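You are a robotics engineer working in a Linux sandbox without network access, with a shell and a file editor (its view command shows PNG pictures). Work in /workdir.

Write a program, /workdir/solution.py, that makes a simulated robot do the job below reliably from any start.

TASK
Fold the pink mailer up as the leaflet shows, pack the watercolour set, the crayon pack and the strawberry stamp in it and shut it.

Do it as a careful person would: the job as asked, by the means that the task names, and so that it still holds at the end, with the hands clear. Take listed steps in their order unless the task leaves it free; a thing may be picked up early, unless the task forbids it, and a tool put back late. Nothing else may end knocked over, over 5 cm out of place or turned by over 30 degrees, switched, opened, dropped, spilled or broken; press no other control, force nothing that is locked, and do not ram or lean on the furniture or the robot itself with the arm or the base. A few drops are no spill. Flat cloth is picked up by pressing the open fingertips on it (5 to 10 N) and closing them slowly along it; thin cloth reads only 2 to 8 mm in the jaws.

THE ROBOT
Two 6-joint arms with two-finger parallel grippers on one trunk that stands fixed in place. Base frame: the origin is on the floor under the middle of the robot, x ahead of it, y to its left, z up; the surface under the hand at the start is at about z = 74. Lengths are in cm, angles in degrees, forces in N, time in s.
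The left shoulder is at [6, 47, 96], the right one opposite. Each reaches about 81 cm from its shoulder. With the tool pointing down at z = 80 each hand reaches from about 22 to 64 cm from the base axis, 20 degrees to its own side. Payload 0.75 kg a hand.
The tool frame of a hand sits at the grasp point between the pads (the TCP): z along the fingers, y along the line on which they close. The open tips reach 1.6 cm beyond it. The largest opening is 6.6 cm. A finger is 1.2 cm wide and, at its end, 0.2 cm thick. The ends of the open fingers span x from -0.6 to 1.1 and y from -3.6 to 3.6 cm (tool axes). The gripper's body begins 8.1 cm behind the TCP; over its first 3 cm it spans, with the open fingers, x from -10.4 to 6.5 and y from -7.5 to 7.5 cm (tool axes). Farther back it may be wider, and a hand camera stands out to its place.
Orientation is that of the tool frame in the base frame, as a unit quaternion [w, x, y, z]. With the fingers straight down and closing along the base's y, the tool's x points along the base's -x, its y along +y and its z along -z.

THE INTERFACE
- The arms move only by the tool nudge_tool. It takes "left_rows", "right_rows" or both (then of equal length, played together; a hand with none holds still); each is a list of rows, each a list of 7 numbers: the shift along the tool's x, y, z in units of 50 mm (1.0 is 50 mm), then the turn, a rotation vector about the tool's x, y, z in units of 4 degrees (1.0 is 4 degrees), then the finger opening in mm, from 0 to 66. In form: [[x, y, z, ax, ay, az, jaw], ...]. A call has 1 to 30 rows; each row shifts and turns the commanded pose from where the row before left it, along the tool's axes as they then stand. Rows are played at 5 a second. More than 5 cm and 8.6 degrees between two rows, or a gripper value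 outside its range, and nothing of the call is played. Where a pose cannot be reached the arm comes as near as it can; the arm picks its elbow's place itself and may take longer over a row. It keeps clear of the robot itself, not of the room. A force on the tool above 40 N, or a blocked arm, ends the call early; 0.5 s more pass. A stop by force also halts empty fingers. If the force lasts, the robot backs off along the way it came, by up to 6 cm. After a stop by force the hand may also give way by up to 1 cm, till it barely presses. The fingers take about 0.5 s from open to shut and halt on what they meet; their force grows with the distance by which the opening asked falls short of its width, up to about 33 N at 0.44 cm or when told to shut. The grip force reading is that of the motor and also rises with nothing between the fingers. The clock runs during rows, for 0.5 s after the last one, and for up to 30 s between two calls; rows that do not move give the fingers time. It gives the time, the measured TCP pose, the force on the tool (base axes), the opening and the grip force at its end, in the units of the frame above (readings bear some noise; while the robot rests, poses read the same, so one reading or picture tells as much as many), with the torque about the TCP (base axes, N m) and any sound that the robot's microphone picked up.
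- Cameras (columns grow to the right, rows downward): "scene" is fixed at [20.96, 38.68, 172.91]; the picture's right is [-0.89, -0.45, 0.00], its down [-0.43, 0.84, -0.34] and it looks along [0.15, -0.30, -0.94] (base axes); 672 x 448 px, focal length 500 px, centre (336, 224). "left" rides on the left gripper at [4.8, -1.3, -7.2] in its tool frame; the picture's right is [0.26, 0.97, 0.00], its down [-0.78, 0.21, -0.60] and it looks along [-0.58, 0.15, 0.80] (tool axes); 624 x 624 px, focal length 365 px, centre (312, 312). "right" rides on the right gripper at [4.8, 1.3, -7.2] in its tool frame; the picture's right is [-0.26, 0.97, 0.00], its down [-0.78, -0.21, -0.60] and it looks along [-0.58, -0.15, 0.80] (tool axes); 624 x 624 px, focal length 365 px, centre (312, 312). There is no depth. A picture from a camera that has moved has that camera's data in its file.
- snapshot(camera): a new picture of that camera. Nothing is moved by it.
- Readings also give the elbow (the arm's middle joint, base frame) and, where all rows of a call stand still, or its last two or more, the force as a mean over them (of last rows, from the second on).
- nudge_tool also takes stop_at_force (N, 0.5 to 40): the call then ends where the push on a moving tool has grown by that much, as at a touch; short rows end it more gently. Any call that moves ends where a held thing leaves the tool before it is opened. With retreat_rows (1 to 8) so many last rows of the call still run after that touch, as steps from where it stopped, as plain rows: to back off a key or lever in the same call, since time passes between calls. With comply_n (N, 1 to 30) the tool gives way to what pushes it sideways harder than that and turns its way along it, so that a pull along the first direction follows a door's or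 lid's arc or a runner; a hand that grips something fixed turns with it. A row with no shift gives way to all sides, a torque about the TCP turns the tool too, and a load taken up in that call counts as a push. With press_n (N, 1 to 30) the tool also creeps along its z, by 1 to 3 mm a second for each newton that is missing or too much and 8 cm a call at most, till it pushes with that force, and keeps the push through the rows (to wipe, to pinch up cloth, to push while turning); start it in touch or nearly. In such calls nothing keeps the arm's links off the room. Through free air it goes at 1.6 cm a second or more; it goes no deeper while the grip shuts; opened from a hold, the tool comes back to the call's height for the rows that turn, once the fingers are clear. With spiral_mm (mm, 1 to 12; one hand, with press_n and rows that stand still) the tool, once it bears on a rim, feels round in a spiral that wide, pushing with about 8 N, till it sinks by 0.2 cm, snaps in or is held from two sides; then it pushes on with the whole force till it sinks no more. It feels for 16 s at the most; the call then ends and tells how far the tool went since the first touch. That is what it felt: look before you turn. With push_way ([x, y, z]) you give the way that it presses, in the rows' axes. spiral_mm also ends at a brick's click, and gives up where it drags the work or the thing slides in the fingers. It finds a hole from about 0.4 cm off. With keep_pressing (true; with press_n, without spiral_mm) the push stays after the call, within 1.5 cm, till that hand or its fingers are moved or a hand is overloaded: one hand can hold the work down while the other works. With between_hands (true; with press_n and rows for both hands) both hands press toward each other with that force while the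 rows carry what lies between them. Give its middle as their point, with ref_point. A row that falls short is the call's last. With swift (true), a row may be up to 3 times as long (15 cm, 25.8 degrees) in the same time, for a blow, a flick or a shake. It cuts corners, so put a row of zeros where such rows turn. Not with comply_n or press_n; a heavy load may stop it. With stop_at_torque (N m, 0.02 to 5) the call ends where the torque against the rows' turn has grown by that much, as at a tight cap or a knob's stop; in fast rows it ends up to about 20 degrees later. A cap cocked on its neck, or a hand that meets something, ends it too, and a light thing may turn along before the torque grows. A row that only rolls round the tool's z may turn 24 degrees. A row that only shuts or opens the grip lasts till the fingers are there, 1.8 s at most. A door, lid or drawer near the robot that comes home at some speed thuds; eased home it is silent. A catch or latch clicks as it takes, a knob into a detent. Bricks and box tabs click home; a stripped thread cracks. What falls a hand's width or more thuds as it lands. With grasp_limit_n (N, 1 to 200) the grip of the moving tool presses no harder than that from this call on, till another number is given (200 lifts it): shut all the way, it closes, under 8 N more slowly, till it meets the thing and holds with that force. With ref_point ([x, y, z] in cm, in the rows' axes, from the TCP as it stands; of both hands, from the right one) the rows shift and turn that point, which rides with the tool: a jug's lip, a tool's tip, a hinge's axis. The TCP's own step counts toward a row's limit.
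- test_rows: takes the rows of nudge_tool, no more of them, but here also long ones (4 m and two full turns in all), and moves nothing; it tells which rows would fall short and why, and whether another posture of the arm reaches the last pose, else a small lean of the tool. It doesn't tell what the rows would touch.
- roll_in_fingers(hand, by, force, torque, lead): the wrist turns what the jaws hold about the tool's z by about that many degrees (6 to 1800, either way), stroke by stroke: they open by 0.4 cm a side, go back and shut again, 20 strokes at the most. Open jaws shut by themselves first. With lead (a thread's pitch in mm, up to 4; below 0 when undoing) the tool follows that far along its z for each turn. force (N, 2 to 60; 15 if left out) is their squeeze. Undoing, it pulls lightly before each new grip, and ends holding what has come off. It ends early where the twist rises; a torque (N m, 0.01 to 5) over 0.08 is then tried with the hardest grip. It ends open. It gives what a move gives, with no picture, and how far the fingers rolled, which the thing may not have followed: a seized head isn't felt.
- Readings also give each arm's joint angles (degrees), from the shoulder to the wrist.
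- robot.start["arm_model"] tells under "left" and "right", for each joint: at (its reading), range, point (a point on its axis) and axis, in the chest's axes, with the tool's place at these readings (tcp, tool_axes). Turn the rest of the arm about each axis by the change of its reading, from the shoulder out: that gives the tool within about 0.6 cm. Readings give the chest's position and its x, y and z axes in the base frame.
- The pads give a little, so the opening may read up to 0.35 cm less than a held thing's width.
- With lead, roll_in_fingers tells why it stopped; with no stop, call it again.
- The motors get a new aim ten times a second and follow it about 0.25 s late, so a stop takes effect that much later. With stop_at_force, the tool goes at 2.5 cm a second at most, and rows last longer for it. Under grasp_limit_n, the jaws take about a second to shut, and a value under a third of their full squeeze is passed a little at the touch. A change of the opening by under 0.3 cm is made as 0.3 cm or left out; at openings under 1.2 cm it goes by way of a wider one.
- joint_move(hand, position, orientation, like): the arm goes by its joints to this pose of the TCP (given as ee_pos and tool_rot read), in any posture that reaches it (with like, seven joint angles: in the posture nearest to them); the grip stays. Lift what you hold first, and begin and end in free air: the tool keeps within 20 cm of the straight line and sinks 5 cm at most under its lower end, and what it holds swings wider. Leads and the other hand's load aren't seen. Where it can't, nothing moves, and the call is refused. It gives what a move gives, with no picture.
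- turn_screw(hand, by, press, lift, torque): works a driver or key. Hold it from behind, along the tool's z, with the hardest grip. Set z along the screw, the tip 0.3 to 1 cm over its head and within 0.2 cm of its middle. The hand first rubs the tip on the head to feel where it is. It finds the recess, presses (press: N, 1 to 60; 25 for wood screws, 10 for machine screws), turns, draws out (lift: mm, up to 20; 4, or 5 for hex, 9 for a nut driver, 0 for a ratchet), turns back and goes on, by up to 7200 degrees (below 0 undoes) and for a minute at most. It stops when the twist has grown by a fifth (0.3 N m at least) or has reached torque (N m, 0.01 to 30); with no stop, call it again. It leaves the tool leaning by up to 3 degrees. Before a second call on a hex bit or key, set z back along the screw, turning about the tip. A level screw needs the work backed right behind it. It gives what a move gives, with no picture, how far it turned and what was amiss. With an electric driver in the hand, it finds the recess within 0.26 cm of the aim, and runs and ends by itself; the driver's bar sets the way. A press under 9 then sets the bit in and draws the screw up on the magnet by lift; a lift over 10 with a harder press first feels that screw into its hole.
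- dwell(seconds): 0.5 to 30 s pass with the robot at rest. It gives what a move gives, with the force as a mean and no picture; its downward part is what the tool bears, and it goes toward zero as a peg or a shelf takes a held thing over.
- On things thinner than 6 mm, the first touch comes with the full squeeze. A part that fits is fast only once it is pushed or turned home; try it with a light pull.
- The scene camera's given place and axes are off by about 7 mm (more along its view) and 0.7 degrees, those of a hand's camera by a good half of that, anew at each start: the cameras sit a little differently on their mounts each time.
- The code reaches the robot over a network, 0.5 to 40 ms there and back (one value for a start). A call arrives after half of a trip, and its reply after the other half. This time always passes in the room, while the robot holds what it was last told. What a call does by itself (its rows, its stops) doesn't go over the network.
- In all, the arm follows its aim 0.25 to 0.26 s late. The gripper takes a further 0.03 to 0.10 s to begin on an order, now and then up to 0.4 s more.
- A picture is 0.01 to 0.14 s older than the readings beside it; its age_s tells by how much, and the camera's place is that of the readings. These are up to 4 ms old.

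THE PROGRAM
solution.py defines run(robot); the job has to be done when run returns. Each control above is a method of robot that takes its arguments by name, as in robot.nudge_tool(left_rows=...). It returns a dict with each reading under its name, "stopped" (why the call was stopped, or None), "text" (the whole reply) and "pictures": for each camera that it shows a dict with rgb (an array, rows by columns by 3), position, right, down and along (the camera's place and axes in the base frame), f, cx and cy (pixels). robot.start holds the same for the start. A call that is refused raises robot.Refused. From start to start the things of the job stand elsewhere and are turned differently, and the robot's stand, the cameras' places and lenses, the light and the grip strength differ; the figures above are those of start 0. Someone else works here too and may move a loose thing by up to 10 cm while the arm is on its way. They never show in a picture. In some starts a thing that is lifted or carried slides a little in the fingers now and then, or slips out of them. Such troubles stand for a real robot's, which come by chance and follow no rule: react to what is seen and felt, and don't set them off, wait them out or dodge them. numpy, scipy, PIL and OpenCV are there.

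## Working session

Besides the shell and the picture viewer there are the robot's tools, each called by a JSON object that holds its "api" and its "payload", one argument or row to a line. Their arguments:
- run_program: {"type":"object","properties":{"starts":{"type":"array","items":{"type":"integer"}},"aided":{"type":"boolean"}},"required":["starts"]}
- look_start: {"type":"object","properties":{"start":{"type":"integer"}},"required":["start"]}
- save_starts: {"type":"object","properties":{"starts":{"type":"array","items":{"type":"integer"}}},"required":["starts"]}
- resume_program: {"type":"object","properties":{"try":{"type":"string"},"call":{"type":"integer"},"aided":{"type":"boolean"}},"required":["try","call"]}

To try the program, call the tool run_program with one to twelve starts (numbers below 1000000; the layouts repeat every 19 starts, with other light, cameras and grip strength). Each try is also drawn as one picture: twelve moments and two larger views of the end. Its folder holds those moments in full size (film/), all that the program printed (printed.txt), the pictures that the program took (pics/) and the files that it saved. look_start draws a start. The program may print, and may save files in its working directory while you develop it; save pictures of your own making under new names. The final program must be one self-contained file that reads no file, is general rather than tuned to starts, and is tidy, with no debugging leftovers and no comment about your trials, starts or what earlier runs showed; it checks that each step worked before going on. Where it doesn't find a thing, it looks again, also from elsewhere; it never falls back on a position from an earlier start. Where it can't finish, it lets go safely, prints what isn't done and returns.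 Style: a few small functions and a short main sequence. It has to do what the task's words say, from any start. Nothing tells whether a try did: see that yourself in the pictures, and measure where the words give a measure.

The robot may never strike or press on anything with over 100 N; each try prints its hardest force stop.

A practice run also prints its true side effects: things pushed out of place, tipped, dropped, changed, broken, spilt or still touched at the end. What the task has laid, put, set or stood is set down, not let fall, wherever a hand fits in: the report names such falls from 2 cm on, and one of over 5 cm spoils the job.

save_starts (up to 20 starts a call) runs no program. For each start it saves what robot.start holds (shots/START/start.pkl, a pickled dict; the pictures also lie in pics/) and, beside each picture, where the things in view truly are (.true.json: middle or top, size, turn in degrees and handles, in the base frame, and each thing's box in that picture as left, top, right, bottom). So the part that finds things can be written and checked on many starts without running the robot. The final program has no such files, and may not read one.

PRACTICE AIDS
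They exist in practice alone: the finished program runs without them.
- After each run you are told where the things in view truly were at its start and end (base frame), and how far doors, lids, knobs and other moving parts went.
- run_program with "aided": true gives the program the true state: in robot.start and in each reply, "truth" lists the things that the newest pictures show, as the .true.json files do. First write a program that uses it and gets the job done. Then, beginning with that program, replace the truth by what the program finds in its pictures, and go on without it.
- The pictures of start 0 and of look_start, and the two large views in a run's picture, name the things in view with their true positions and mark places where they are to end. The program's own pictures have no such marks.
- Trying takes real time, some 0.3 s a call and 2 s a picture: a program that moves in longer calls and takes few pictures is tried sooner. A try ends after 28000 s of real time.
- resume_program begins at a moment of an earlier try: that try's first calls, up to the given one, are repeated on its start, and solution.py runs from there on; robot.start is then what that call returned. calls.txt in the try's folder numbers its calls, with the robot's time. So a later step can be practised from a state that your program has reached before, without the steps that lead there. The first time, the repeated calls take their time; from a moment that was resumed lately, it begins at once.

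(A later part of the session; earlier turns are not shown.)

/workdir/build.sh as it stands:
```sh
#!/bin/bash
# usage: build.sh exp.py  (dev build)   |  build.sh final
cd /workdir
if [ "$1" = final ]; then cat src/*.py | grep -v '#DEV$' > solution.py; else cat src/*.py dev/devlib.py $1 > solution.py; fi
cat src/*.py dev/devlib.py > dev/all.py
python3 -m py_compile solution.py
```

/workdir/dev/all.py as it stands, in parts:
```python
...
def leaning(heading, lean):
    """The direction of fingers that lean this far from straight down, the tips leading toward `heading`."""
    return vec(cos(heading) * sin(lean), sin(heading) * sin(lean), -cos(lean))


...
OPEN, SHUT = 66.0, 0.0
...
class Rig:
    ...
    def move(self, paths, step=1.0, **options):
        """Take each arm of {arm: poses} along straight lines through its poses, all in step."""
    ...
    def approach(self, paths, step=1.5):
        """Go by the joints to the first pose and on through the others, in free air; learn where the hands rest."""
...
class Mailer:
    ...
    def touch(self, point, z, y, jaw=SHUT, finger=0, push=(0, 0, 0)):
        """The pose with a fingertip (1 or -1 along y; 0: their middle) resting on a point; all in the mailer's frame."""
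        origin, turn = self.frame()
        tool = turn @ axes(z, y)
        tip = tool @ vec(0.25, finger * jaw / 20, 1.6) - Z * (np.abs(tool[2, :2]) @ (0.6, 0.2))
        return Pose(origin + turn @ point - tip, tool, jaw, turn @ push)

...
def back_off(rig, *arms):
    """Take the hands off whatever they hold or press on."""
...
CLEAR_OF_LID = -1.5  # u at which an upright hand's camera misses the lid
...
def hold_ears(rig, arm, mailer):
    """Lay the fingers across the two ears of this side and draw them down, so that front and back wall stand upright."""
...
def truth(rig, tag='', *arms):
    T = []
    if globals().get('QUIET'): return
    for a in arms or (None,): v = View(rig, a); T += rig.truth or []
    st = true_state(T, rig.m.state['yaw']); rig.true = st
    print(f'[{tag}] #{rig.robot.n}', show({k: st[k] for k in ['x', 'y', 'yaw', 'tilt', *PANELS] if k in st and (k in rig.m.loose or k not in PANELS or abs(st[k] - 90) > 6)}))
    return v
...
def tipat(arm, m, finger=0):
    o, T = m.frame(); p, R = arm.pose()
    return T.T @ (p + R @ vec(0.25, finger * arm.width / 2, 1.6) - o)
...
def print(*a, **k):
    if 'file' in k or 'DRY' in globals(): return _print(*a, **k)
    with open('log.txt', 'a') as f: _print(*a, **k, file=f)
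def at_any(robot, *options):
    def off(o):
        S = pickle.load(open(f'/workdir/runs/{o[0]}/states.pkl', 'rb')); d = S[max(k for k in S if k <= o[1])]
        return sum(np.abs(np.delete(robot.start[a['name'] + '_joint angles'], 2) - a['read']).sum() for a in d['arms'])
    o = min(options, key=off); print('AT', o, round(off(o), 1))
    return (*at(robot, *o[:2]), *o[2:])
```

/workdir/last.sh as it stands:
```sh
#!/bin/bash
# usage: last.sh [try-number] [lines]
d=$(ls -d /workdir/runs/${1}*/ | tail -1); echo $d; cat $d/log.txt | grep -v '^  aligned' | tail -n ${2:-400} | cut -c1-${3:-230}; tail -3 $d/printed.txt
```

```bash
cd /workdir && diff runs/076_start18/solution.py runs/078_start18/solution.py | head -150; cat dev/e35.py
```

```text
237a238
>         self.clicks = 0  # heard so far
262a264
>         self.clicks += reply["text"].count("click")
344c346
<     """Where the mailer lies and how far each crease is folded."""
---
>     """Where the mailer lies, how far each crease is folded and how many tabs of each side have clicked home."""
347c349,350
<         self.state = {"x": x, "y": y, "yaw": yaw, **{name: 0.0 for name in PANELS}}
---
>         self.state = {"x": x, "y": y, "yaw": yaw, ("tabs", 1): 0, ("tabs", -1): 0, **{name: 0.0 for name in PANELS}}
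>         self.loose = list(PANELS)[1:]  # the creases that no tab locks yet
701c704,707
<             if calibrate(rig, mailer, [scene] + survey(rig, rig.left, mailer) + survey(rig, rig.right, mailer)):
---
>             views = [scene] + survey(rig, rig.left, mailer) + survey(rig, rig.right, mailer)
>             moved = np.sum(scene.votes() * View(rig).votes() < 0) > 0.1 * scene.silhouette(mailer).sum()
>             print("changed", np.sum(scene.votes() * View(rig).votes() < 0) / scene.silhouette(mailer).sum())  #DEV
>             if not moved and calibrate(rig, mailer, views):
711,712c717,719
<     spread = {**{name: 6 for name in PANELS if mailer.state[name] or name in creases}, "x": 0.6, "y": 0.6, "yaw": 1.5}
<     scan(views, mailer, {name: np.arange(-12, 112, 6) for name in creases})
---
>     spread = {name: 6 for name in mailer.loose if mailer.state[name] or name in creases}
>     scan(views, mailer, {name: np.arange(-12, 112, 6) for name in spread if name in creases})
>     spread.update(x=0.6, y=0.6, yaw=1.5)
810c817
<         (carry if mailer.state["top", -1] > 60 else slide)(rig, mailer, goal)
---
>         (slide if "front" in mailer.loose else carry)(rig, mailer, goal)
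858c865
<     hold(rig, rig.right, mailer, (20, -6.5))
---
>     hold(rig, rig.right, mailer, (19.5, -7.5))
865c872
<     start, wing, lid = mailer.state["back"], mailer.state["wing", 1], mailer.state["lid"]
---
>     start, wing, lid = mailer.state["back"], max(mailer.state["wing", 1], 14), mailer.state["lid"]
968a976,991
> def seat_tabs(rig, arm, pose):
>     """Squeeze a rolled wall lightly and draw it down. Tells how many clicks were heard."""
>     before = rig.clicks
>     for load in (7, 10, 13):
>         rig.move({arm: [pose(9.8, 0.4, 0, 13), pose(9.8, 2.4, 0, 13)]}, 0.3)
>         truth(rig, "caged", arm)  #DEV
>         with suppress(Trouble):
>             rig.move({arm: [pose(10.45, 2.4, 0, SHUT)] * 6}, grasp_limit_n=6)
>             rig.move({arm: [pose(10.45, 1.2, 0, SHUT)._replace(push=-load * Z)] * 3}, 0.2)
>         truth(rig, "seated", arm); where(rig, rig.m, "", arm)  #DEV
>         rig.move({arm: [pose(9.8, 1.4, 0, 13)] * 2}, grasp_limit_n=200)
>         if rig.clicks >= before + 2:
>             break
>     return rig.clicks - before
> 
> 
973,974c996,1000
<     def poses(*path):  # v and w of the leading fingertip, lean, opening
<         return [mailer.touch((CLEAR_OF_LID, v * s, w), leaning(-90 * s, lean), -Y, jaw, s) for v, w, lean, jaw in path]
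---
>     def pose(v, w, lean, jaw):  # v and w are those of the leading fingertip
>         return mailer.touch((CLEAR_OF_LID, v * s, w), leaning(-90 * s, lean), -Y, jaw, s)
> 
>     def poses(*path):
>         return [pose(*point) for point in path]
980,984c1006,1015
<     rig.approach({arm: poses((26, 15, 16, 30), (25.5, 5, 16, 30))})
<     rig.move({arm: poses((22.5, 5.2, 16, 40), (19.5, 7, 19, 55), (16.5, 9, 22, 66))}, 0.8)
<     rig.move({arm: poses((13, 10.2, 26, 66), (10.3, 10.5, 26, 66), (8.4, 10.1, 26, 66), (6.8, 8.6, 26, 66),
<                          (6.2, 6.7, 26, 58), (6.5, 5.1, 22, 49), (6.7, 3.2, 12, 44), (7.2, 1.6, 3, 39),
<                          (7.3, 0.1, 0, 37))}, 0.5)
---
>     if mailer.state["top", s] > 30:  # it has been rolled and has sprung back
>         rig.approach({arm: poses((20, 15, 40, 66), (13.5, 8.6, 40, 66))})
>         rig.move({arm: poses((8.8, 8.6, 40, 66))}, 0.5)
>     else:
>         rig.approach({arm: poses((26, 15, 16, 30), (25.5, 5, 16, 30))})
>         rig.move({arm: poses((22.5, 5.2, 16, 40), (19.5, 7, 19, 55), (16.5, 9, 22, 66))}, 0.8)
>         rig.move({arm: poses((13, 10.2, 26, 66), (10.3, 10.5, 26, 66), (8.4, 10.1, 26, 66))}, 0.5)
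>     mailer.state.update({("outer", s): 52, ("top", s): 55, ("inner", s): 57})
>     rig.move({arm: poses((6.8, 8.6, 26, 66), (6.2, 6.7, 26, 58), (6.5, 5.1, 22, 49), (6.7, 3.2, 12, 44),
>                          (7.2, 1.6, 3, 39), (7.3, 0.1, 0, 37))}, 0.5)
986,989c1017,1023
<     rig.move({arm: poses((10, 0.2, 0, 10), *[(10.45, 0.3, 0, SHUT)] * 3)}, 0.25)
<     truth(rig, "shut", arm); where(rig, mailer, "", arm)  #DEV
<     rig.move({arm: poses((8.5, 0.6, 0, 36), (6, 1.5, 3, 66), (5.6, 5, 14, 66), (6.2, 9, 24, 66), (9, 12, 24, 66))}, 0.6)
<     bear_down(rig, arm, mailer, 16)
---
>     mailer.state["tabs", s] += seat_tabs(rig, arm, pose)
>     rig.move({arm: poses((8.5, 1.4, 0, 36), (6, 2, 3, 66), (5.6, 5, 14, 66), (6.2, 9, 24, 66), (9, 12, 24, 66))})
>     if mailer.state["tabs", s] >= 2:
>         locked = {"front": 88, "back": 88, **{(name, s): 90 for name in ("outer", "top", "inner", "front ear", "back ear")}}
>         mailer.state.update(locked)
>         mailer.loose = [name for name in mailer.loose if name not in locked]
>         bear_down(rig, arm, mailer, 14)
991d1024
<     mailer.state.update({(name, s): 90 for name in ("outer", "top", "inner", "front ear", "back ear")}, front=90, back=90)
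997a1031
> BESIDE = vec(36, -24, TABLE + 9)  # on the way from the board to the mailer
1092,1093c1126,1128
<     fingers = axes(-cos(28) * Z - sin(28) * way, np.cross(way, Z))
<     start = Pose(top - 1.3 * fingers[:, 2], fingers, 25, -4 * Z)
---
>     fingers = -cos(28) * Z - sin(28) * way
>     start = max((Pose(top - 1.3 * fingers, axes(fingers, s * np.cross(way, Z)), 25, -4 * Z) for s in (1, -1)),
>                 key=lambda pose: (arm.joints(*pose.shifted(12 * Z)[:2]) is not None, pose.tool[1, 1]))
1100c1135
<     """Find a thing, take it and lift it. Tells whether it is in the jaws."""
---
>     """Find a thing, take it and lift it. Gives a picture of it in the jaws, or None if it isn't there."""
1111c1146
<         return park(rig, arm)
---
>         return None
1120d1154
<     held = abs(arm.width - thing.size[1]) < 0.5
1122,1124c1156,1170
<     lifted = grip._replace(jaw=SHUT if held else OPEN)
<     rig.move({arm: [lifted, lifted.shifted(8 * Z)]})
<     return held
---
>     if abs(arm.width - thing.size[1]) > 0.5:
>         return rig.move({arm: [grip, grip, grip.shifted(8 * Z)]})
>     taken = View(rig, arm)
>     rig.move({arm: [grip._replace(jaw=SHUT).shifted(8 * Z)]})
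>     return taken
> 
> 
> def slippage(before, after, thing):
>     """How far the print of a held thing has shifted along the tool's x between two pictures."""
>     def colours(view, shift):
>         p, tool = forward(view.arm.side, view.read + view.arm.offset)
>         x, y = np.mgrid[-2:2:0.1, -1.8:1.8:0.1].reshape(2, -1)
>         pixels = view.project(p + np.c_[x + 0.7 + shift, y, np.full_like(x, 1.85 - thing.size[2])] @ tool.T)
>         rgb = np.array([sample(view.rgb[..., i], pixels) for i in range(3)])
>         return (rgb - rgb.min(0)) / (np.ptp(rgb, axis=0) + 30)
1125a1172
>     return min(np.arange(-2, 2.1, 0.1), key=lambda shift: np.abs(colours(after, shift) - colours(before, 0)).mean())
1127,1128c1174,1176
< def put(rig, arm, mailer, thing):
<     """Set the thing in the jaws down on its spot in the mailer. Tells whether it got there."""
---
> 
> def put(rig, arm, mailer, thing, taken):
>     """Set the thing in the jaws down on its spot in the mailer."""
1132c1180
<     def at(u, v, height, slid=0.0, jaw=SHUT):
---
>     def at(u, height, slid=0.0, jaw=SHUT):
1135,1152c1183,1201
def run(robot):
    rig, mailer, hand = at_any(robot, ('076_start10', 230, 'right'), ('076_start18', 243, 'right'), ('076_start2', 274, 'left'))
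    arm = getattr(rig, hand); s = arm.side
    def poses(*path):
        return [mailer.touch((CLEAR_OF_LID, v * s, w), leaning(-90 * s, lean), -Y, jaw, s) for v, w, lean, jaw in path]
    def see(tag):
        truth(rig, tag, arm); where(rig, mailer, rig.reply.get(hand + '_finger_force'), arm)
    rig.move({arm: poses((9.8, 0.4, 0, 13))}, 0.25); see('caged')
    for limit in (6, 12, 18):
        rig.move({arm: poses((9.8, 0.4, 0, 13), (9.8, 2.4, 0, 13))}, 0.4); see('up')
        rig.move({arm: poses(*[(10.45, 2.4, 0, SHUT)] * 6)}, 0.25, grasp_limit_n=limit); see(f'shut {limit}')
        try:
            down = poses((10.45, 1.2, 0, SHUT))[0]
            rig.move({arm: [down._replace(push=-1.2 * limit * Z)] * 3}, 0.2); see('down')
        except Trouble as e: see('stop')
    rig.move({arm: poses((9.8, 1, 0, 13), (8.5, 1, 0, 36), (7, 1, 0, 66))}, 0.4); see('open')
```

```bash
cd /workdir && cat > dev/e36.py <<'E'
def run(robot):
    rig, mailer, hand = at_any(robot, ('078_start18', 221, 'right'), ('078_start4', 222, 'right'), ('078_start9', 214, 'right'), ('078_start13', 213, 'right'), ('078_start3', 213, 'right'))
    arm = getattr(rig, hand); s = arm.side
    def pose(v, w, lean, jaw): return mailer.touch((CLEAR_OF_LID, v * s, w), leaning(-90 * s, lean), -Y, jaw, s)
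    def poses(*path): return [pose(*p) for p in path]
    def see(tag):
        truth(rig, tag, arm); print('     tip', tipat(arm, mailer, s).round(1), arm.force.round())
    back_off(rig, arm)
    hold_ears(rig, rig.left, mailer); see('held')
    rig.approach({arm: poses((26, 15, 16, 30), (25.5, 5, 16, 30))})
    rig.move({arm: poses((22.5, 5.2, 16, 40), (19.5, 7, 19, 55), (16.5, 9, 22, 66))}, 0.8)
    for p in [(13, 10.2, 26, 66), (10.3, 10.5, 26, 66), (8.4, 10.1, 26, 66), (7.6, 9.35, 26, 66), (6.8, 8.6, 26, 66), (6.5, 7.65, 26, 62), (6.2, 6.7, 26, 58), (6.5, 5.1, 22, 49), (6.7, 3.2, 12, 44), (7.2, 1.6, 3, 39), (7.3, 0.1, 0, 37)]:
        rig.move({arm: poses(p)}, 0.5); see(str(p))
E
./build.sh dev/e36.py
```

```text
(no output)
```

{"api": "resume_program", "payload": {
  "try": "078_start18",
  "call": 221,
  "aided": true
}}

```text
start 18: the program ran to its end; ended at 680 s after 39 calls; force stops 0; side effects: prize is still touched; prize right side is still touched; prize right inner is still touched; prize left front ear is still touched; prize left back ear is still touched; picture: runs/079_start18/film.png
truly, at the start (base frame, cm): pink mailer middle [37.6, 9.4, 74.1], turned -54.0 degrees; watercolour set middle [42.2, -26.1, 75.7], turned -67.0 degrees; pink mailer inside top [37.9, 9.7, 74.3], turned -54.0 degrees; crayon pack middle [34.2, -29.8, 75.7], turned -62.0 degrees; strawberry stamp middle [50.2, -22.4, 75.8], turned -60.0 degrees; prize board middle [42.2, -26.1, 74.4], turned -65.0 degrees; pink mailer right front ear middle [37.7, -7.3, 74.1], turned to -0.0 degrees (shut 90.0, open 0.0); pink mailer right inner wall middle [50.5, -8.0, 74.1], turned to 0.0 degrees (shut 90.0, open 0.0); pink mailer right wall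 top middle [48.3, -5.0, 74.1], turned to 0.0 degrees (shut 90.0, open 0.0); pink mailer right outer wall middle [46.1, -2.0, 74.1], turned to 0.0 degrees (shut 90.0, open 0.0); pink mailer front wall middle [29.6, 3.5, 74.1], turned to 0.0 degrees (shut 90.0, open 0.0); pink mailer left front ear middle [21.6, 14.4, 74.1], turned to -0.0 degrees (shut 90.0, open 0.0); pink mailer left outer wall middle [29.1, 20.9, 74.1], turned to 0.0 degrees (shut 90.0, open 0.0); pink mailer left wall top middle [26.9, 23.9, 74.1], turned to 0.0 degrees (shut 90.0, open 0.0); pink mailer back wall middle [45.7, 15.4, 74.1], turned to -0.0 degrees (shut 90.0, open 0.0); pink mailer left inner wall middle [24.7, 26.9, 74.1], turned to 0.0 degrees (shut 90.0, open 0.0)
truly, at the end (base frame, cm): pink mailer middle [35.9, 11.9, 74.1], turned -95.0 degrees; watercolour set middle [42.2, -26.1, 75.7], turned -67.0 degrees; pink mailer inside top [36.3, 11.9, 74.3], turned -95.0 degrees; crayon pack middle [34.2, -29.8, 75.7], turned -62.0 degrees; strawberry stamp middle [50.2, -22.4, 75.8], turned -60.0 degrees; pink mailer right outer wall middle [35.0, 1.1, 77.6], turned to 89.8 degrees (shut 90.0, open 0.0); pink mailer right inner wall middle [35.1, 3.1, 78.6], turned to 120.9 degrees (shut 90.0, open 0.0); pink mailer right front ear middle [31.2, 1.8, 77.6], turned to 89.6 degrees (shut 90.0, open 0.0); pink mailer left back ear middle [40.8, 22.5, 77.6], turned to 81.7 degrees (shut 90.0, open 0.0); pink mailer left front ear middle [33.0, 23.0, 77.6], turned to 84.4 degrees (shut 90.0, open 0.0); pink mailer right wall top middle [35.0, 1.3, 81.3], turned to 30.3 degrees (shut 90.0, open 0.0); pink mailer right back ear middle [38.9, 1.1, 77.6], turned to 89.6 degrees (shut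 90.0, open 0.0); pink mailer left outer wall middle [37.1, 26.1, 74.2], turned to 0.1 degrees (shut 90.0, open 0.0); pink mailer left lid wing middle [43.9, 23.6, 87.5], turned to -1.1 degrees (shut 90.0, open 0.0); pink mailer left wall top middle [37.5, 29.9, 74.2], turned to 0.6 degrees (shut 90.0, open 0.0); pink mailer front wall middle [29.1, 12.5, 77.5], turned to 86.8 degrees (shut 90.0, open 0.0)
truly, parts that move: pink mailer right front ear turns from 90 (shut) to 0 (open) degrees: -0 at the start, -20.4 to 142.9 on the way, 89.6 at the end; pink mailer right inner wall turns from 90 (shut) to 0 (open) degrees: 0 at the start, 0 to 120.9 on the way, 120.9 at the end; pink mailer right wall top turns from 90 (shut) to 0 (open) degrees: 0 at the start, -1 to 39.4 on the way, 30.3 at the end; pink mailer right outer wall turns from 90 (shut) to 0 (open) degrees: 0 at the start, -1.7 to 90.4 on the way, 89.8 at the end; pink mailer front wall turns from 90 (shut) to 0 (open) degrees: 0 at the start, 0 to 143.9 on the way, 86.8 at the end; pink mailer left front ear turns from 90 (shut) to 0 (open) degrees: -0 at the start, -20.4 to 143 on the way, 84.4 at the end; pink mailer left outer wall turns from 90 (shut) to 0 (open) degrees: 0 at the start, -0.6 to 0.5 on the way, 0.1 at the end; pink mailer left wall top turns from 90 (shut) to 0 (open) degrees: 0 at the start, 0 to 0.7 on the way, 0.6 at the end
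```

{"api": "resume_program", "payload": {
  "try": "078_start4",
  "call": 222,
  "aided": true
}}

```text
start 4: the program ran to its end; ended at 675 s after 33 calls; force stops 0; side effects: prize is still touched; prize right inner is still touched; prize left front ear is still touched; prize left back ear is still touched; picture: runs/080_start4/film.png
truly, at the start (base frame, cm): pink mailer middle [29.6, 2.8, 74.2], turned -62.0 degrees; watercolour set middle [38.8, -34.3, 75.7], turned -1.0 degrees; pink mailer inside top [29.9, 3.0, 74.3], turned -62.0 degrees; crayon pack middle [39.0, -43.1, 75.8], turned 4.0 degrees; strawberry stamp middle [38.6, -25.5, 75.8], turned 6.0 degrees; pink mailer front wall middle [20.7, -2.0, 74.1], turned to 0.0 degrees (shut 90.0, open 0.0); pink mailer right outer wall middle [36.4, -9.7, 74.2], turned to 0.0 degrees (shut 90.0, open 0.0); pink mailer back wall middle [38.4, 7.6, 74.2], turned to -0.0 degrees (shut 90.0, open 0.0); pink mailer right front ear middle [27.3, -13.8, 74.1], turned to -0.0 degrees (shut 90.0, open 0.0); pink mailer right wall top middle [38.1, -13.0, 74.2], turned to -0.0 degrees (shut 90.0, open 0.0); prize board middle [38.8, -34.3, 74.5], turned 1.0 degrees; pink mailer right back ear middle [44.7, -4.3, 74.2], turned to -0.0 degrees (shut 90.0, open 0.0); pink mailer left outer wall middle [22.8, 15.3, 74.2], turned to -0.0 degrees (shut 90.0, open 0.0); pink mailer right inner wall middle [39.9, -16.2, 74.2], turned to -0.0 degrees (shut 90.0, open 0.0); pink mailer left back ear middle [31.9, 19.4, 74.2], turned to 0.0 degrees (shut 90.0, open 0.0); pink mailer left wall top middle [21.0, 18.6, 74.2], turned to -0.0 degrees (shut 90.0, open 0.0)
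truly, at the end (base frame, cm): pink mailer middle [35.0, 12.4, 74.2], turned -95.0 degrees; watercolour set middle [38.5, -34.3, 75.7], turned 0.0 degrees; pink mailer inside top [35.4, 12.4, 74.3], turned -95.0 degrees; crayon pack middle [38.9, -43.1, 75.7], turned 5.0 degrees; strawberry stamp middle [38.2, -25.5, 75.8], turned 7.0 degrees; pink mailer right inner wall middle [34.3, 3.6, 77.8], turned to 58.5 degrees (shut 90.0, open 0.0); pink mailer right front ear middle [30.5, 2.3, 77.4], turned to 89.6 degrees (shut 90.0, open 0.0); pink mailer right outer wall middle [34.1, 1.6, 77.6], turned to 89.2 degrees (shut 90.0, open 0.0); pink mailer left front ear middle [32.3, 23.6, 77.4], turned to 82.9 degrees (shut 90.0, open 0.0); pink mailer left back ear middle [39.6, 23.0, 77.5], turned to 81.8 degrees (shut 90.0, open 0.0); pink mailer right wall top middle [34.2, 1.9, 80.9], turned to 98.1 degrees (shut 90.0, open 0.0); pink mailer right back ear middle [37.8, 1.7, 77.5], turned to 89.6 degrees (shut 90.0, open 0.0); pink mailer left outer wall middle [36.2, 26.6, 74.2], turned to 0.2 degrees (shut 90.0, open 0.0); pink mailer left lid wing middle [42.3, 24.1, 87.5], turned to -2.5 degrees (shut 90.0, open 0.0); pink mailer front wall middle [28.4, 13.0, 77.5], turned to 89.8 degrees (shut 90.0, open 0.0); pink mailer left wall top middle [36.5, 30.4, 74.2], turned to 0.7 degrees (shut 90.0, open 0.0)
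truly, parts that move: pink mailer front wall turns from 90 (shut) to 0 (open) degrees: 0 at the start, 0 to 145.7 on the way, 89.8 at the end; pink mailer right outer wall turns from 90 (shut) to 0 (open) degrees: 0 at the start, -1.1 to 90.4 on the way, 89.2 at the end; pink mailer back wall turns from 90 (shut) to 0 (open) degrees: -0 at the start, -0 to 89.2 on the way, 89.2 at the end; pink mailer right front ear turns from 90 (shut) to 0 (open) degrees: -0 at the start, -25.3 to 141.5 on the way, 89.6 at the end; pink mailer right wall top turns from 90 (shut) to 0 (open) degrees: -0 at the start, -0.9 to 99.3 on the way, 98.1 at the end; pink mailer right back ear turns from 90 (shut) to 0 (open) degrees: -0 at the start, -4.6 to 143.6 on the way, 89.6 at the end; pink mailer left outer wall turns from 90 (shut) to 0 (open) degrees: -0 at the start, -0.1 to 0.6 on the way, 0.2 at the end; pink mailer right inner wall turns from 90 (shut) to 0 (open) degrees: -0 at the start, -0 to 58.7 on the way, 58.5 at the end
```

```bash
cd /workdir; for d in $(ls -d runs/*/ | tail -2); do echo $d; cat $d/log.txt | cut -c1-200; done
```

```text
runs/079_start18/
AT ('078_start18', 221, 'right') 0.3
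resumed from state 221 at call 221
[held] #226 x=35.8 y=11.8 yaw=-5 front=87 back=85 lid=6 Lfe=83 Lbe=80 Rfe=84
     tip [ 12.6 -51.4  26.3] [ 4.  0. -3.]
[(13, 10.2, 26, 66)] #231 x=35.8 y=11.8 yaw=-5 front=87 back=85 lid=6 Lfe=83 Lbe=81 Rfe=88 Rbe=87 Ro=73 Rt=4 Ri=25
     tip [ -1.4 -13.   10.3] [ -8. -11.   2.]
[(10.3, 10.5, 26, 66)] #233 x=35.8 y=11.8 yaw=-5 front=87 back=85 lid=6 Lfe=83 Lbe=81 Rfe=89 Rbe=89 Ro=88 Rt=4 Ri=25
     tip [ -1.4 -10.3  10.5] [ -8. -13.   1.]
[(8.4, 10.1, 26, 66)] #235 x=35.8 y=11.8 yaw=-5 front=87 back=85 lid=6 Lfe=83 Lbe=81 Rfe=90 Rbe=90 Ro=90 Rt=11 Ri=37
     tip [-1.3 -8.6 10.1] [ -9. -15.   1.]
[(7.6, 9.35, 26, 66)] #237 x=35.8 y=11.8 yaw=-5 front=87 back=85 lid=6 Lfe=83 Lbe=81 Rfe=90 Rbe=90 Ro=90 Rt=19 Ri=45
     tip [-1.3 -7.7  9.4] [ -9. -15.   2.]
[(6.8, 8.6, 26, 66)] #239 x=35.8 y=11.8 yaw=-5 front=87 back=85 lid=6 Lfe=83 Lbe=81 Rfe=90 Rbe=90 Ro=90 Rt=26 Ri=49
     tip [-1.3 -6.9  8.8] [ -6. -15.   5.]
[(6.5, 7.65, 26, 62)] #241 x=35.8 y=11.8 yaw=-5 front=87 back=85 lid=6 Lfe=83 Lbe=81 Rfe=90 Rbe=90 Ro=90 Rt=32 Ri=54
     tip [-1.3 -6.5  7.9] [ -6. -14.   4.]
[(6.2, 6.7, 26, 58)] #243 x=35.8 y=11.8 yaw=-5 front=87 back=85 lid=6 Lfe=83 Lbe=81 Rfe=90 Rbe=90 Ro=90 Rt=39 Ri=58
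     tip [-1.3 -6.2  7. ] [ -7. -14.   5.]
[(6.5, 5.1, 22, 49)] #245 x=35.8 y=11.8 yaw=-5 front=87 back=85 lid=6 Lfe=83 Lbe=81 Rfe=92 Rbe=91 Ro=90 Rt=39 Ri=75
     tip [-1.  -6.7  5.8] [-11. -23.  10.]
STOP stopped in row 2 (right hand): the held thing left the tool; the commanded pose is now the [-1.8  1.7  3.4] [5.2 8.  1.9]
  aligned left [0. 0. 0.] 669.2 None
  aligned right [-0. -0. -0.] 670.0 None
STOP stopped in row 2 (right hand): the held thing left the tool; the commanded pose is now the [-2.   1.7  3.3] [5.  8.3 3.2]
  aligned left [-0. -0.  0.] 673.0 stopped (right hand): the held thing left the tool; the commanded pose is now the measured one
  aligned right [-0.1 -0.1 -0.1] 673.7 None
[(6.7, 3.2, 12, 44)] #253 x=35.9 y=11.9 yaw=-5 front=86 back=85 lid=6 Lfe=85 Lbe=82 Rfe=90 Rbe=90 Ro=90 Rt=35 Ri=104
     tip [-0.8 -6.7  3.6] [-1. -8.  7.]
STOP stopped in row 3 (right hand): the held thing left the tool; the commanded pose is now the [-1.2  0.9  3.1] [5.5 8.8 1.7]
  aligned left [ 0.1 -0.   0. ] 677.0 None
  aligned right [-0. -0. -0.] 677.8 None
[(7.2, 1.6, 3, 39)] #258 x=35.9 y=12.0 yaw=-5 front=87 back=85 lid=6 Lfe=84 Lbe=82 Rfe=90 Rbe=89 Ro=89 Rt=32 Ri=120
     tip [-1.  -7.3  1.5] [-4. -9.  3.]
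[(7.3, 0.1, 0, 37)] #260 x=35.9 y=11.9 yaw=-5 front=87 back=86 lid=6 Lfe=84 Lbe=82 Rfe=90 Rbe=90 Ro=90 Rt=30 Ri=121
     tip [-0.9 -7.4  0.3] [-13. -25.   8.]
runs/080_start4/
AT ('078_start4', 222, 'right') 0.2
resumed from state 222 at call 222
[held] #227 x=34.9 y=12.4 yaw=-5 front=90 back=88 lid=6 Lfe=81 Lbe=81 Rfe=85
     tip [ 12.7 -51.3  27.2] [ 3.  0. -2.]
[(13, 10.2, 26, 66)] #232 x=35.0 y=12.3 yaw=-5 front=90 back=88 lid=6 Lbe=82 Rfe=88 Rbe=88 Ro=72 Rt=4 Ri=19
     tip [ -1.3 -13.   10.2] [ -7. -10.   4.]
[(10.3, 10.5, 26, 66)] #234 x=35.0 y=12.3 yaw=-5 front=90 back=88 lid=6 Lbe=82 Rfe=89 Rbe=89 Ro=86 Rt=4 Ri=19
     tip [ -1.3 -10.4  10.6] [ -8. -12.   1.]
[(8.4, 10.1, 26, 66)] #236 x=35.0 y=12.3 yaw=-5 front=90 back=88 lid=6 Lbe=82 Rfe=90 Rbe=90 Ro=90 Rt=11 Ri=29
     tip [-1.3 -8.5 10.1] [ -6. -15.   2.]
[(7.6, 9.35, 26, 66)] #238 x=35.0 y=12.3 yaw=-5 front=90 back=88 lid=6 Lfe=82 Lbe=82 Rfe=90 Rbe=90 Ro=90 Rt=21 Ri=35
     tip [-1.2 -7.8  9.4] [ -6. -14.   4.]
[(6.8, 8.6, 26, 66)] #240 x=35.0 y=12.3 yaw=-5 front=90 back=88 lid=6 Lfe=83 Lbe=82 Rfe=90 Rbe=90 Ro=90 Rt=34 Ri=34
     tip [-1.2 -6.9  8.8] [ -7. -13.   4.]
[(6.5, 7.65, 26, 62)] #242 x=35.0 y=12.3 yaw=-5 front=90 back=88 lid=6 Lfe=83 Lbe=82 Rfe=90 Rbe=90 Ro=90 Rt=45 Ri=35
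     tip [-1.2 -6.5  8. ] [ -5. -12.   5.]
[(6.2, 6.7, 26, 58)] #244 x=35.0 y=12.3 yaw=-5 front=90 back=88 lid=6 Lfe=83 Lbe=82 Rfe=90 Rbe=90 Ro=90 Rt=56 Ri=35
     tip [-1.1 -6.1  7.1] [ -6. -11.   6.]
[(6.5, 5.1, 22, 49)] #246 x=35.0 y=12.3 yaw=-5 front=90 back=88 lid=6 Lfe=83 Lbe=82 Rfe=90 Rbe=90 Ro=90 Rt=77 Ri=35
     tip [-1.1 -6.4  5.6] [ -6. -14.   6.]
[(6.7, 3.2, 12, 44)] #248 x=35.0 y=12.3 yaw=-5 front=90 back=88 lid=6 Lfe=83 Lbe=82 Rfe=90 Rbe=90 Ro=90 Rt=99 Ri=34
     tip [-1.  -6.5  3.8] [ -8. -16.   6.]
STOP stopped in row 3 (right hand): the held thing left the tool; the commanded pose is now the [-1.1  0.9  2.8] [ 7.2 13.9  0.9]
  aligned left [0. 0. 0.] 671.3 None
  aligned right [-0. -0.  0.] 672.0 None
[(7.2, 1.6, 3, 39)] #253 x=35.0 y=12.3 yaw=-5 front=90 back=88 lid=6 Lbe=81 Rfe=90 Rbe=90 Ro=90 Rt=99 Ri=54
     tip [-1.6 -7.3  1.6] [ -4. -11.   4.]
[(7.3, 0.1, 0, 37)] #255 x=35.0 y=12.4 yaw=-5 front=90 back=89 lid=5 Lbe=82 Rfe=90 Rbe=90 Ro=89 Rt=98 Ri=59
     tip [-1.5 -7.1  0.2] [-2. -5.  4.]
```

```bash
cd /workdir && cat > dev/e36.py <<'E'
def run(robot):
    rig, mailer, hand = at_any(robot, ('078_start18', 221, 'right'), ('078_start4', 222, 'right'), ('078_start9', 214, 'right'), ('078_start13', 213, 'right'), ('078_start3', 213, 'right'))
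    arm = getattr(rig, hand); s = arm.side
    def pose(v, w, lean, jaw): return mailer.touch((CLEAR_OF_LID, v * s, w), leaning(-90 * s, lean), -Y, jaw, s)
    def poses(*path): return [pose(*p) for p in path]
    def see(tag):
        truth(rig, tag, arm); print('     tip', tipat(arm, mailer, s).round(1), arm.force.round(), arm.width)
    back_off(rig, arm)
    hold_ears(rig, rig.left, mailer); see('held')
    rig.approach({arm: poses((26, 15, 16, 30), (25.5, 5, 16, 30))})
    rig.move({arm: poses((22.5, 5.2, 16, 40), (19.5, 7, 19, 55), (16.5, 8.6, 22, 66))}, 0.8)
    for p in [(13, 9.6, 26, 66), (10.3, 9.7, 26, 66), (8.8, 9.2, 24, 60), (7.8, 8.0, 20, 50), (7.6, 6.7, 15, 41), (7.8, 5.4, 10, 35), (8.1, 4.2, 5, 31), (8.7, 3.2, 0, 25), (9.8, 2.7, 0, 13)]:
        rig.move({arm: poses(p)}, 0.5); see(str(p))
    rig.move({arm: [pose(10.45, 2.6, 0, SHUT)] * 6}, grasp_limit_n=6); see('shut')
    rig.move({arm: [pose(10.45, 1.0, 0, SHUT)._replace(push=-3 * Z)] * 3}, 0.2); see('down')
E
./build.sh dev/e36.py
```

```text
(no output)
```

{"api": "resume_program", "payload": {
  "try": "078_start18",
  "call": 221,
  "aided": true
}}

```text
start 18: the program ran to its end; ended at 678 s after 36 calls; force stops 0; side effects: prize right side is still touched; prize right inner is still touched; prize left front ear is still touched; prize left back ear is still touched; picture: runs/081_start18/film.png
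truly, at the start (base frame, cm): pink mailer middle [37.6, 9.4, 74.1], turned -54.0 degrees; watercolour set middle [42.2, -26.1, 75.7], turned -67.0 degrees; pink mailer inside top [37.9, 9.7, 74.3], turned -54.0 degrees; crayon pack middle [34.2, -29.8, 75.7], turned -62.0 degrees; strawberry stamp middle [50.2, -22.4, 75.8], turned -60.0 degrees; prize board middle [42.2, -26.1, 74.4], turned -65.0 degrees; pink mailer right front ear middle [37.7, -7.3, 74.1], turned to -0.0 degrees (shut 90.0, open 0.0); pink mailer right inner wall middle [50.5, -8.0, 74.1], turned to 0.0 degrees (shut 90.0, open 0.0); pink mailer right wall top middle [48.3, -5.0, 74.1], turned to 0.0 degrees (shut 90.0, open 0.0); pink mailer right outer wall middle [46.1, -2.0, 74.1], turned to 0.0 degrees (shut 90.0, open 0.0); pink mailer front wall middle [29.6, 3.5, 74.1], turned to 0.0 degrees (shut 90.0, open 0.0); pink mailer left front ear middle [21.6, 14.4, 74.1], turned to -0.0 degrees (shut 90.0, open 0.0); pink mailer left outer wall middle [29.1, 20.9, 74.1], turned to 0.0 degrees (shut 90.0, open 0.0); pink mailer left wall top middle [26.9, 23.9, 74.1], turned to 0.0 degrees (shut 90.0, open 0.0); pink mailer back wall middle [45.7, 15.4, 74.1], turned to -0.0 degrees (shut 90.0, open 0.0); pink mailer left inner wall middle [24.7, 26.9, 74.1], turned to 0.0 degrees (shut 90.0, open 0.0)
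truly, at the end (base frame, cm): pink mailer middle [35.9, 12.2, 74.1], turned -95.0 degrees; watercolour set middle [42.2, -26.1, 75.7], turned -67.0 degrees; pink mailer inside top [36.3, 12.2, 74.3], turned -95.0 degrees; crayon pack middle [34.2, -29.8, 75.7], turned -62.0 degrees; strawberry stamp middle [50.2, -22.4, 75.8], turned -60.0 degrees; pink mailer right inner wall middle [35.1, 3.0, 77.7], turned to 70.8 degrees (shut 90.0, open 0.0); pink mailer right outer wall middle [35.0, 1.4, 77.6], turned to 89.1 degrees (shut 90.0, open 0.0); pink mailer right front ear middle [31.2, 2.1, 77.6], turned to 89.5 degrees (shut 90.0, open 0.0); pink mailer right wall top middle [35.0, 1.7, 80.9], turned to 92.7 degrees (shut 90.0, open 0.0); pink mailer left back ear middle [40.7, 22.6, 77.6], turned to 85.1 degrees (shut 90.0, open 0.0); pink mailer right back ear middle [38.8, 1.4, 77.6], turned to 89.5 degrees (shut 90.0, open 0.0); pink mailer left front ear middle [33.1, 23.1, 77.6], turned to 87.7 degrees (shut 90.0, open 0.0); pink mailer left outer wall middle [37.2, 26.4, 74.2], turned to 0.2 degrees (shut 90.0, open 0.0); pink mailer left lid wing middle [43.6, 23.8, 87.5], turned to -1.1 degrees (shut 90.0, open 0.0); pink mailer front wall middle [29.1, 12.8, 77.5], turned to 87.1 degrees (shut 90.0, open 0.0); pink mailer back wall middle [42.7, 11.6, 77.6], turned to 87.3 degrees (shut 90.0, open 0.0)
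truly, parts that move: pink mailer right front ear turns from 90 (shut) to 0 (open) degrees: -0 at the start, -0 to 90.3 on the way, 89.5 at the end; pink mailer right inner wall turns from 90 (shut) to 0 (open) degrees: 0 at the start, 0 to 70.8 on the way, 70.8 at the end; pink mailer right wall top turns from 90 (shut) to 0 (open) degrees: 0 at the start, 0 to 99 on the way, 92.7 at the end; pink mailer right outer wall turns from 90 (shut) to 0 (open) degrees: 0 at the start, 0 to 90.4 on the way, 89.1 at the end; pink mailer front wall turns from 90 (shut) to 0 (open) degrees: 0 at the start, 0 to 87.2 on the way, 87.1 at the end; pink mailer left front ear turns from 90 (shut) to 0 (open) degrees: -0 at the start, -0 to 87.8 on the way, 87.7 at the end; pink mailer left outer wall turns from 90 (shut) to 0 (open) degrees: 0 at the start, 0 to 0.2 on the way, 0.2 at the end; pink mailer left wall top turns from 90 (shut) to 0 (open) degrees: 0 at the start, 0 to 0.7 on the way, 0.6 at the end
```

```bash
cd /workdir; ./last.sh
```

```text
/workdir/runs/081_start18/
AT ('078_start18', 221, 'right') 0.3
resumed from state 221 at call 221
[held] #226 x=35.8 y=11.8 yaw=-5 front=87 back=86 lid=6 Lfe=82 Lbe=81 Rfe=84
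     tip [ 12.6 -51.4  26.3] [ 4. -0. -4.] 6.61
[(13, 9.6, 26, 66)] #231 x=35.8 y=11.8 yaw=-5 front=87 back=86 lid=6 Lbe=82 Rfe=88 Rbe=88 Ro=75 Rt=4 Ri=25
     tip [ -1.4 -12.9   9.7] [ -6. -11.   4.] 6.58
[(10.3, 9.7, 26, 66)] #233 x=35.8 y=11.8 yaw=-5 front=87 back=86 lid=6 Lbe=82 Rfe=90 Rbe=90 Ro=90 Rt=4 Ri=25
     tip [ -1.3 -10.2   9.7] [ -8. -13.   1.] 6.55
[(8.8, 9.2, 24, 60)] #235 x=35.8 y=11.8 yaw=-5 front=87 back=86 lid=6 Lfe=83 Lbe=82 Rfe=90 Rbe=90 Ro=90 Rt=15 Ri=42
     tip [-1.3 -8.9  9.2] [ -9. -17.   2.] 5.99
[(7.8, 8.0, 20, 50)] #237 x=35.8 y=11.8 yaw=-5 front=87 back=86 lid=6 Lfe=83 Lbe=82 Rfe=90 Rbe=90 Ro=90 Rt=37 Ri=43
     tip [-1.3 -7.6  8.3] [ -9. -16.   3.] 5.01
[(7.6, 6.7, 15, 41)] #239 x=35.8 y=11.8 yaw=-5 front=87 back=86 lid=6 Lfe=83 Lbe=82 Rfe=90 Rbe=90 Ro=90 Rt=52 Ri=46
     tip [-1.3 -7.4  7. ] [ -8. -16.   5.] 4.06
[(7.8, 5.4, 10, 35)] #241 x=35.8 y=11.8 yaw=-5 front=87 back=86 lid=6 Lfe=84 Lbe=82 Rfe=90 Rbe=90 Ro=90 Rt=66 Ri=48
     tip [-1.3 -7.6  6.1] [-10. -22.   9.] 3.64
STOP stopped in row 3 (right hand): the held thing left the tool; the commanded pose is now the [-0.3  1.4  3.5] [ 7.5 12.9  4.3]
[(8.1, 4.2, 5, 31)] #246 x=35.9 y=12.2 yaw=-5 front=87 back=87 lid=6 Lbe=86 Rfe=90 Rbe=90 Ro=90 Rt=99 Ri=48
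     tip [-1.  -8.3  4.6] [ -8. -19.   9.] 2.41
STOP stopped in row 2 (right hand): the held thing left the tool; the commanded pose is now the [-1.7  0.3  3.3] [ 5.1 10.5  1.6]
[(8.7, 3.2, 0, 25)] #251 x=35.9 y=12.2 yaw=-5 front=87 back=87 lid=6 Lbe=85 Rfe=90 Rbe=90 Ro=90 Rt=99 Ri=57
     tip [-1.  -8.4  3.7] [4. 6. 7.] 2.41
[(9.8, 2.7, 0, 13)] #253 x=35.9 y=12.2 yaw=-5 front=87 back=87 lid=6 Lbe=85 Rfe=90 Rbe=90 Ro=89 Rt=95 Ri=68
     tip [-1.  -8.9  3.7] [12. 21.  0.] 1.88
[shut] #255 x=35.9 y=12.2 yaw=-5 front=87 back=87 lid=6 Lbe=85 Rfe=90 Rbe=90 Ro=89 Rt=95 Ri=68
     tip [-1.  -8.9  3.7] [4. 9. 2.] 1.93
[down] #257 x=35.9 y=12.2 yaw=-5 front=87 back=87 lid=6 Lbe=85 Rfe=90 Rbe=90 Ro=89 Rt=93 Ri=71
     tip [-1.  -8.5  2.4] [-5. -8. 18.] 2.27
```

```bash
cd /workdir && cat > dev/e36.py <<'E'
def run(robot):
    rig, mailer, hand = at_any(robot, ('078_start18', 221, 'right'), ('078_start4', 222, 'right'), ('078_start9', 214, 'right'), ('078_start13', 213, 'right'), ('078_start3', 213, 'right'))
    arm = getattr(rig, hand); s = arm.side
    def pose(v, w, lean, jaw): return mailer.touch((CLEAR_OF_LID, v * s, w), leaning(-90 * s, lean), -Y, jaw, s)
    def poses(*path): return [pose(*p) for p in path]
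    def see(tag):
        truth(rig, tag, arm); print('     tip', tipat(arm, mailer, s).round(1), arm.force.round(), arm.width)
    back_off(rig, arm)
    hold_ears(rig, rig.left, mailer); see('held')
    rig.approach({arm: poses((26, 15, 16, 30), (25.5, 5, 16, 30))})
    rig.move({arm: poses((22.5, 5.2, 16, 40), (19.5, 7, 19, 55), (16.5, 8.6, 22, 66))}, 0.8)
    rig.move({arm: poses((13, 9.6, 26, 66), (10.3, 9.7, 26, 66), (8.8, 9.2, 24, 60), (7.8, 8.0, 20, 50), (7.6, 6.6, 15, 42), (7.7, 5.2, 10, 37), (7.8, 4, 5, 35))}, 0.5); see('rolled')
    rig.move({arm: poses((7.5, 2.2, 0, 37), (7.3, 0.1, 0, 39))}, 0.5); see('low')
    rig.move({arm: poses((9.8, 0.4, 0, 13), (9.8, 0.4, 0, 13))}, 0.3); see('caged')
    rig.move({arm: [pose(10.45, 0.6, 0, SHUT)] * 6}, grasp_limit_n=6); see('shut')
    rig.move({arm: [pose(9.8, 0.6, 0, 13)] * 2}, grasp_limit_n=200); see('open')
    rig.move({arm: poses((7.3, 1.6, 3, 40), (7.3, 3.6, 10, 44), (6.8, 6, 22, 56), (7, 8.8, 26, 66), (9, 12, 26, 66))}, 0.6); see('out')
E
./build.sh dev/e36.py
```

```text
(no output)
```

{"api": "resume_program", "payload": {
  "try": "078_start18",
  "call": 221,
  "aided": true
}}

```text
start 18: the program ran to its end; ended at 679 s after 26 calls; force stops 0; side effects: prize left front ear is still touched; prize left back ear is still touched; picture: runs/082_start18/film.png
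truly, at the start (base frame, cm): pink mailer middle [37.6, 9.4, 74.1], turned -54.0 degrees; watercolour set middle [42.2, -26.1, 75.7], turned -67.0 degrees; pink mailer inside top [37.9, 9.7, 74.3], turned -54.0 degrees; crayon pack middle [34.2, -29.8, 75.7], turned -62.0 degrees; strawberry stamp middle [50.2, -22.4, 75.8], turned -60.0 degrees; prize board middle [42.2, -26.1, 74.4], turned -65.0 degrees; pink mailer right front ear middle [37.7, -7.3, 74.1], turned to -0.0 degrees (shut 90.0, open 0.0); pink mailer right inner wall middle [50.5, -8.0, 74.1], turned to 0.0 degrees (shut 90.0, open 0.0); pink mailer right wall top middle [48.3, -5.0, 74.1], turned to 0.0 degrees (shut 90.0, open 0.0); pink mailer right outer wall middle [46.1, -2.0, 74.1], turned to 0.0 degrees (shut 90.0, open 0.0); pink mailer front wall middle [29.6, 3.5, 74.1], turned to 0.0 degrees (shut 90.0, open 0.0); pink mailer left front ear middle [21.6, 14.4, 74.1], turned to -0.0 degrees (shut 90.0, open 0.0); pink mailer left outer wall middle [29.1, 20.9, 74.1], turned to 0.0 degrees (shut 90.0, open 0.0); pink mailer left wall top middle [26.9, 23.9, 74.1], turned to 0.0 degrees (shut 90.0, open 0.0); pink mailer back wall middle [45.7, 15.4, 74.1], turned to -0.0 degrees (shut 90.0, open 0.0); pink mailer left inner wall middle [24.7, 26.9, 74.1], turned to 0.0 degrees (shut 90.0, open 0.0)
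truly, at the end (base frame, cm): pink mailer middle [35.8, 12.3, 74.2], turned -96.0 degrees; watercolour set middle [42.2, -26.1, 75.7], turned -67.0 degrees; pink mailer inside top [36.2, 12.2, 74.3], turned -96.0 degrees; crayon pack middle [34.2, -29.8, 75.7], turned -62.0 degrees; strawberry stamp middle [50.2, -22.4, 75.8], turned -60.0 degrees; pink mailer right inner wall middle [34.6, 0.6, 81.1], turned to 64.1 degrees (shut 90.0, open 0.0); pink mailer left back ear middle [40.8, 22.6, 77.6], turned to 84.7 degrees (shut 90.0, open 0.0); pink mailer left front ear middle [33.0, 23.2, 77.7], turned to 88.4 degrees (shut 90.0, open 0.0); pink mailer right wall top middle [34.3, -2.7, 79.8], turned to 48.2 degrees (shut 90.0, open 0.0); pink mailer left outer wall middle [37.2, 26.5, 74.2], turned to 0.4 degrees (shut 90.0, open 0.0); pink mailer right lid wing middle [41.5, -0.6, 87.6], turned to 0.2 degrees (shut 90.0, open 0.0); pink mailer right front ear middle [30.8, 2.0, 77.7], turned to 84.3 degrees (shut 90.0, open 0.0); pink mailer right outer wall middle [34.5, -0.6, 76.8], turned to 51.0 degrees (shut 90.0, open 0.0); pink mailer left lid wing middle [44.1, 23.8, 87.5], turned to -1.1 degrees (shut 90.0, open 0.0); pink mailer right back ear middle [38.6, 1.1, 77.7], turned to 83.6 degrees (shut 90.0, open 0.0); pink mailer left wall top middle [37.6, 30.2, 74.2], turned to 0.6 degrees (shut 90.0, open 0.0)
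truly, parts that move: pink mailer right front ear turns from 90 (shut) to 0 (open) degrees: -0 at the start, -0 to 91.3 on the way, 84.3 at the end; pink mailer right inner wall turns from 90 (shut) to 0 (open) degrees: 0 at the start, 0 to 108.8 on the way, 64.1 at the end; pink mailer right wall top turns from 90 (shut) to 0 (open) degrees: 0 at the start, 0 to 91.7 on the way, 48.2 at the end; pink mailer right outer wall turns from 90 (shut) to 0 (open) degrees: 0 at the start, 0 to 90.5 on the way, 51 at the end; pink mailer front wall turns from 90 (shut) to 0 (open) degrees: 0 at the start, 0 to 85.1 on the way, 85.1 at the end; pink mailer left front ear turns from 90 (shut) to 0 (open) degrees: -0 at the start, -0 to 88.4 on the way, 88.4 at the end; pink mailer left outer wall turns from 90 (shut) to 0 (open) degrees: 0 at the start, 0 to 0.4 on the way, 0.4 at the end; pink mailer left wall top turns from 90 (shut) to 0 (open) degrees: 0 at the start, 0 to 0.7 on the way, 0.6 at the end
```

{"api": "resume_program", "payload": {
  "try": "078_start4",
  "call": 222,
  "aided": true
}}

```text
start 4: the program ran to its end; ended at 676 s after 21 calls; force stops 0; side effects: prize left front ear is still touched; prize left back ear is still touched; picture: runs/083_start4/film.png
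truly, at the start (base frame, cm): pink mailer middle [29.6, 2.8, 74.2], turned -62.0 degrees; watercolour set middle [38.8, -34.3, 75.7], turned -1.0 degrees; pink mailer inside top [29.9, 3.0, 74.3], turned -62.0 degrees; crayon pack middle [39.0, -43.1, 75.8], turned 4.0 degrees; strawberry stamp middle [38.6, -25.5, 75.8], turned 6.0 degrees; pink mailer front wall middle [20.7, -2.0, 74.1], turned to 0.0 degrees (shut 90.0, open 0.0); pink mailer right outer wall middle [36.4, -9.7, 74.2], turned to 0.0 degrees (shut 90.0, open 0.0); pink mailer back wall middle [38.4, 7.6, 74.2], turned to -0.0 degrees (shut 90.0, open 0.0); pink mailer right front ear middle [27.3, -13.8, 74.1], turned to -0.0 degrees (shut 90.0, open 0.0); pink mailer right wall top middle [38.1, -13.0, 74.2], turned to -0.0 degrees (shut 90.0, open 0.0); prize board middle [38.8, -34.3, 74.5], turned 1.0 degrees; pink mailer right back ear middle [44.7, -4.3, 74.2], turned to -0.0 degrees (shut 90.0, open 0.0); pink mailer left outer wall middle [22.8, 15.3, 74.2], turned to -0.0 degrees (shut 90.0, open 0.0); pink mailer right inner wall middle [39.9, -16.2, 74.2], turned to -0.0 degrees (shut 90.0, open 0.0); pink mailer left back ear middle [31.9, 19.4, 74.2], turned to 0.0 degrees (shut 90.0, open 0.0); pink mailer left wall top middle [21.0, 18.6, 74.2], turned to -0.0 degrees (shut 90.0, open 0.0)
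truly, at the end (base frame, cm): pink mailer middle [34.9, 12.3, 74.2], turned -96.0 degrees; watercolour set middle [38.5, -34.3, 75.7], turned 0.0 degrees; pink mailer inside top [35.3, 12.2, 74.4], turned -96.0 degrees; crayon pack middle [38.9, -43.1, 75.7], turned 5.0 degrees; strawberry stamp middle [38.2, -25.5, 75.8], turned 7.0 degrees; pink mailer left back ear middle [39.7, 22.7, 77.5], turned to 82.6 degrees (shut 90.0, open 0.0); pink mailer left front ear middle [32.3, 23.4, 77.4], turned to 83.6 degrees (shut 90.0, open 0.0); pink mailer right wall top middle [33.9, 1.8, 81.1], turned to 79.0 degrees (shut 90.0, open 0.0); pink mailer right lid wing middle [40.1, -0.5, 87.7], turned to 0.2 degrees (shut 90.0, open 0.0); pink mailer left outer wall middle [36.3, 26.4, 74.2], turned to 1.2 degrees (shut 90.0, open 0.0); pink mailer right outer wall middle [33.8, 1.5, 77.7], turned to 89.7 degrees (shut 90.0, open 0.0); pink mailer right inner wall middle [33.9, 2.2, 77.8], turned to 100.3 degrees (shut 90.0, open 0.0); pink mailer right front ear middle [30.3, 2.2, 77.5], turned to 89.6 degrees (shut 90.0, open 0.0); pink mailer left lid wing middle [42.6, 23.9, 87.5], turned to -2.5 degrees (shut 90.0, open 0.0); pink mailer right back ear middle [37.6, 1.5, 77.6], turned to 89.6 degrees (shut 90.0, open 0.0); pink mailer left wall top middle [36.6, 30.2, 74.3], turned to 0.7 degrees (shut 90.0, open 0.0)
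truly, parts that move: pink mailer front wall turns from 90 (shut) to 0 (open) degrees: 0 at the start, 0 to 90.5 on the way, 90.4 at the end; pink mailer right outer wall turns from 90 (shut) to 0 (open) degrees: 0 at the start, 0 to 89.7 on the way, 89.7 at the end; pink mailer back wall turns from 90 (shut) to 0 (open) degrees: -0 at the start, -0 to 88.3 on the way, 88.2 at the end; pink mailer right front ear turns from 90 (shut) to 0 (open) degrees: -0 at the start, -0 to 89.6 on the way, 89.6 at the end; pink mailer right wall top turns from 90 (shut) to 0 (open) degrees: -0 at the start, -0 to 98.2 on the way, 79 at the end; pink mailer right back ear turns from 90 (shut) to 0 (open) degrees: -0 at the start, -0 to 89.6 on the way, 89.6 at the end; pink mailer left outer wall turns from 90 (shut) to 0 (open) degrees: -0 at the start, -0 to 1.4 on the way, 1.2 at the end; pink mailer right inner wall turns from 90 (shut) to 0 (open) degrees: -0 at the start, -0 to 106.3 on the way, 100.3 at the end
```

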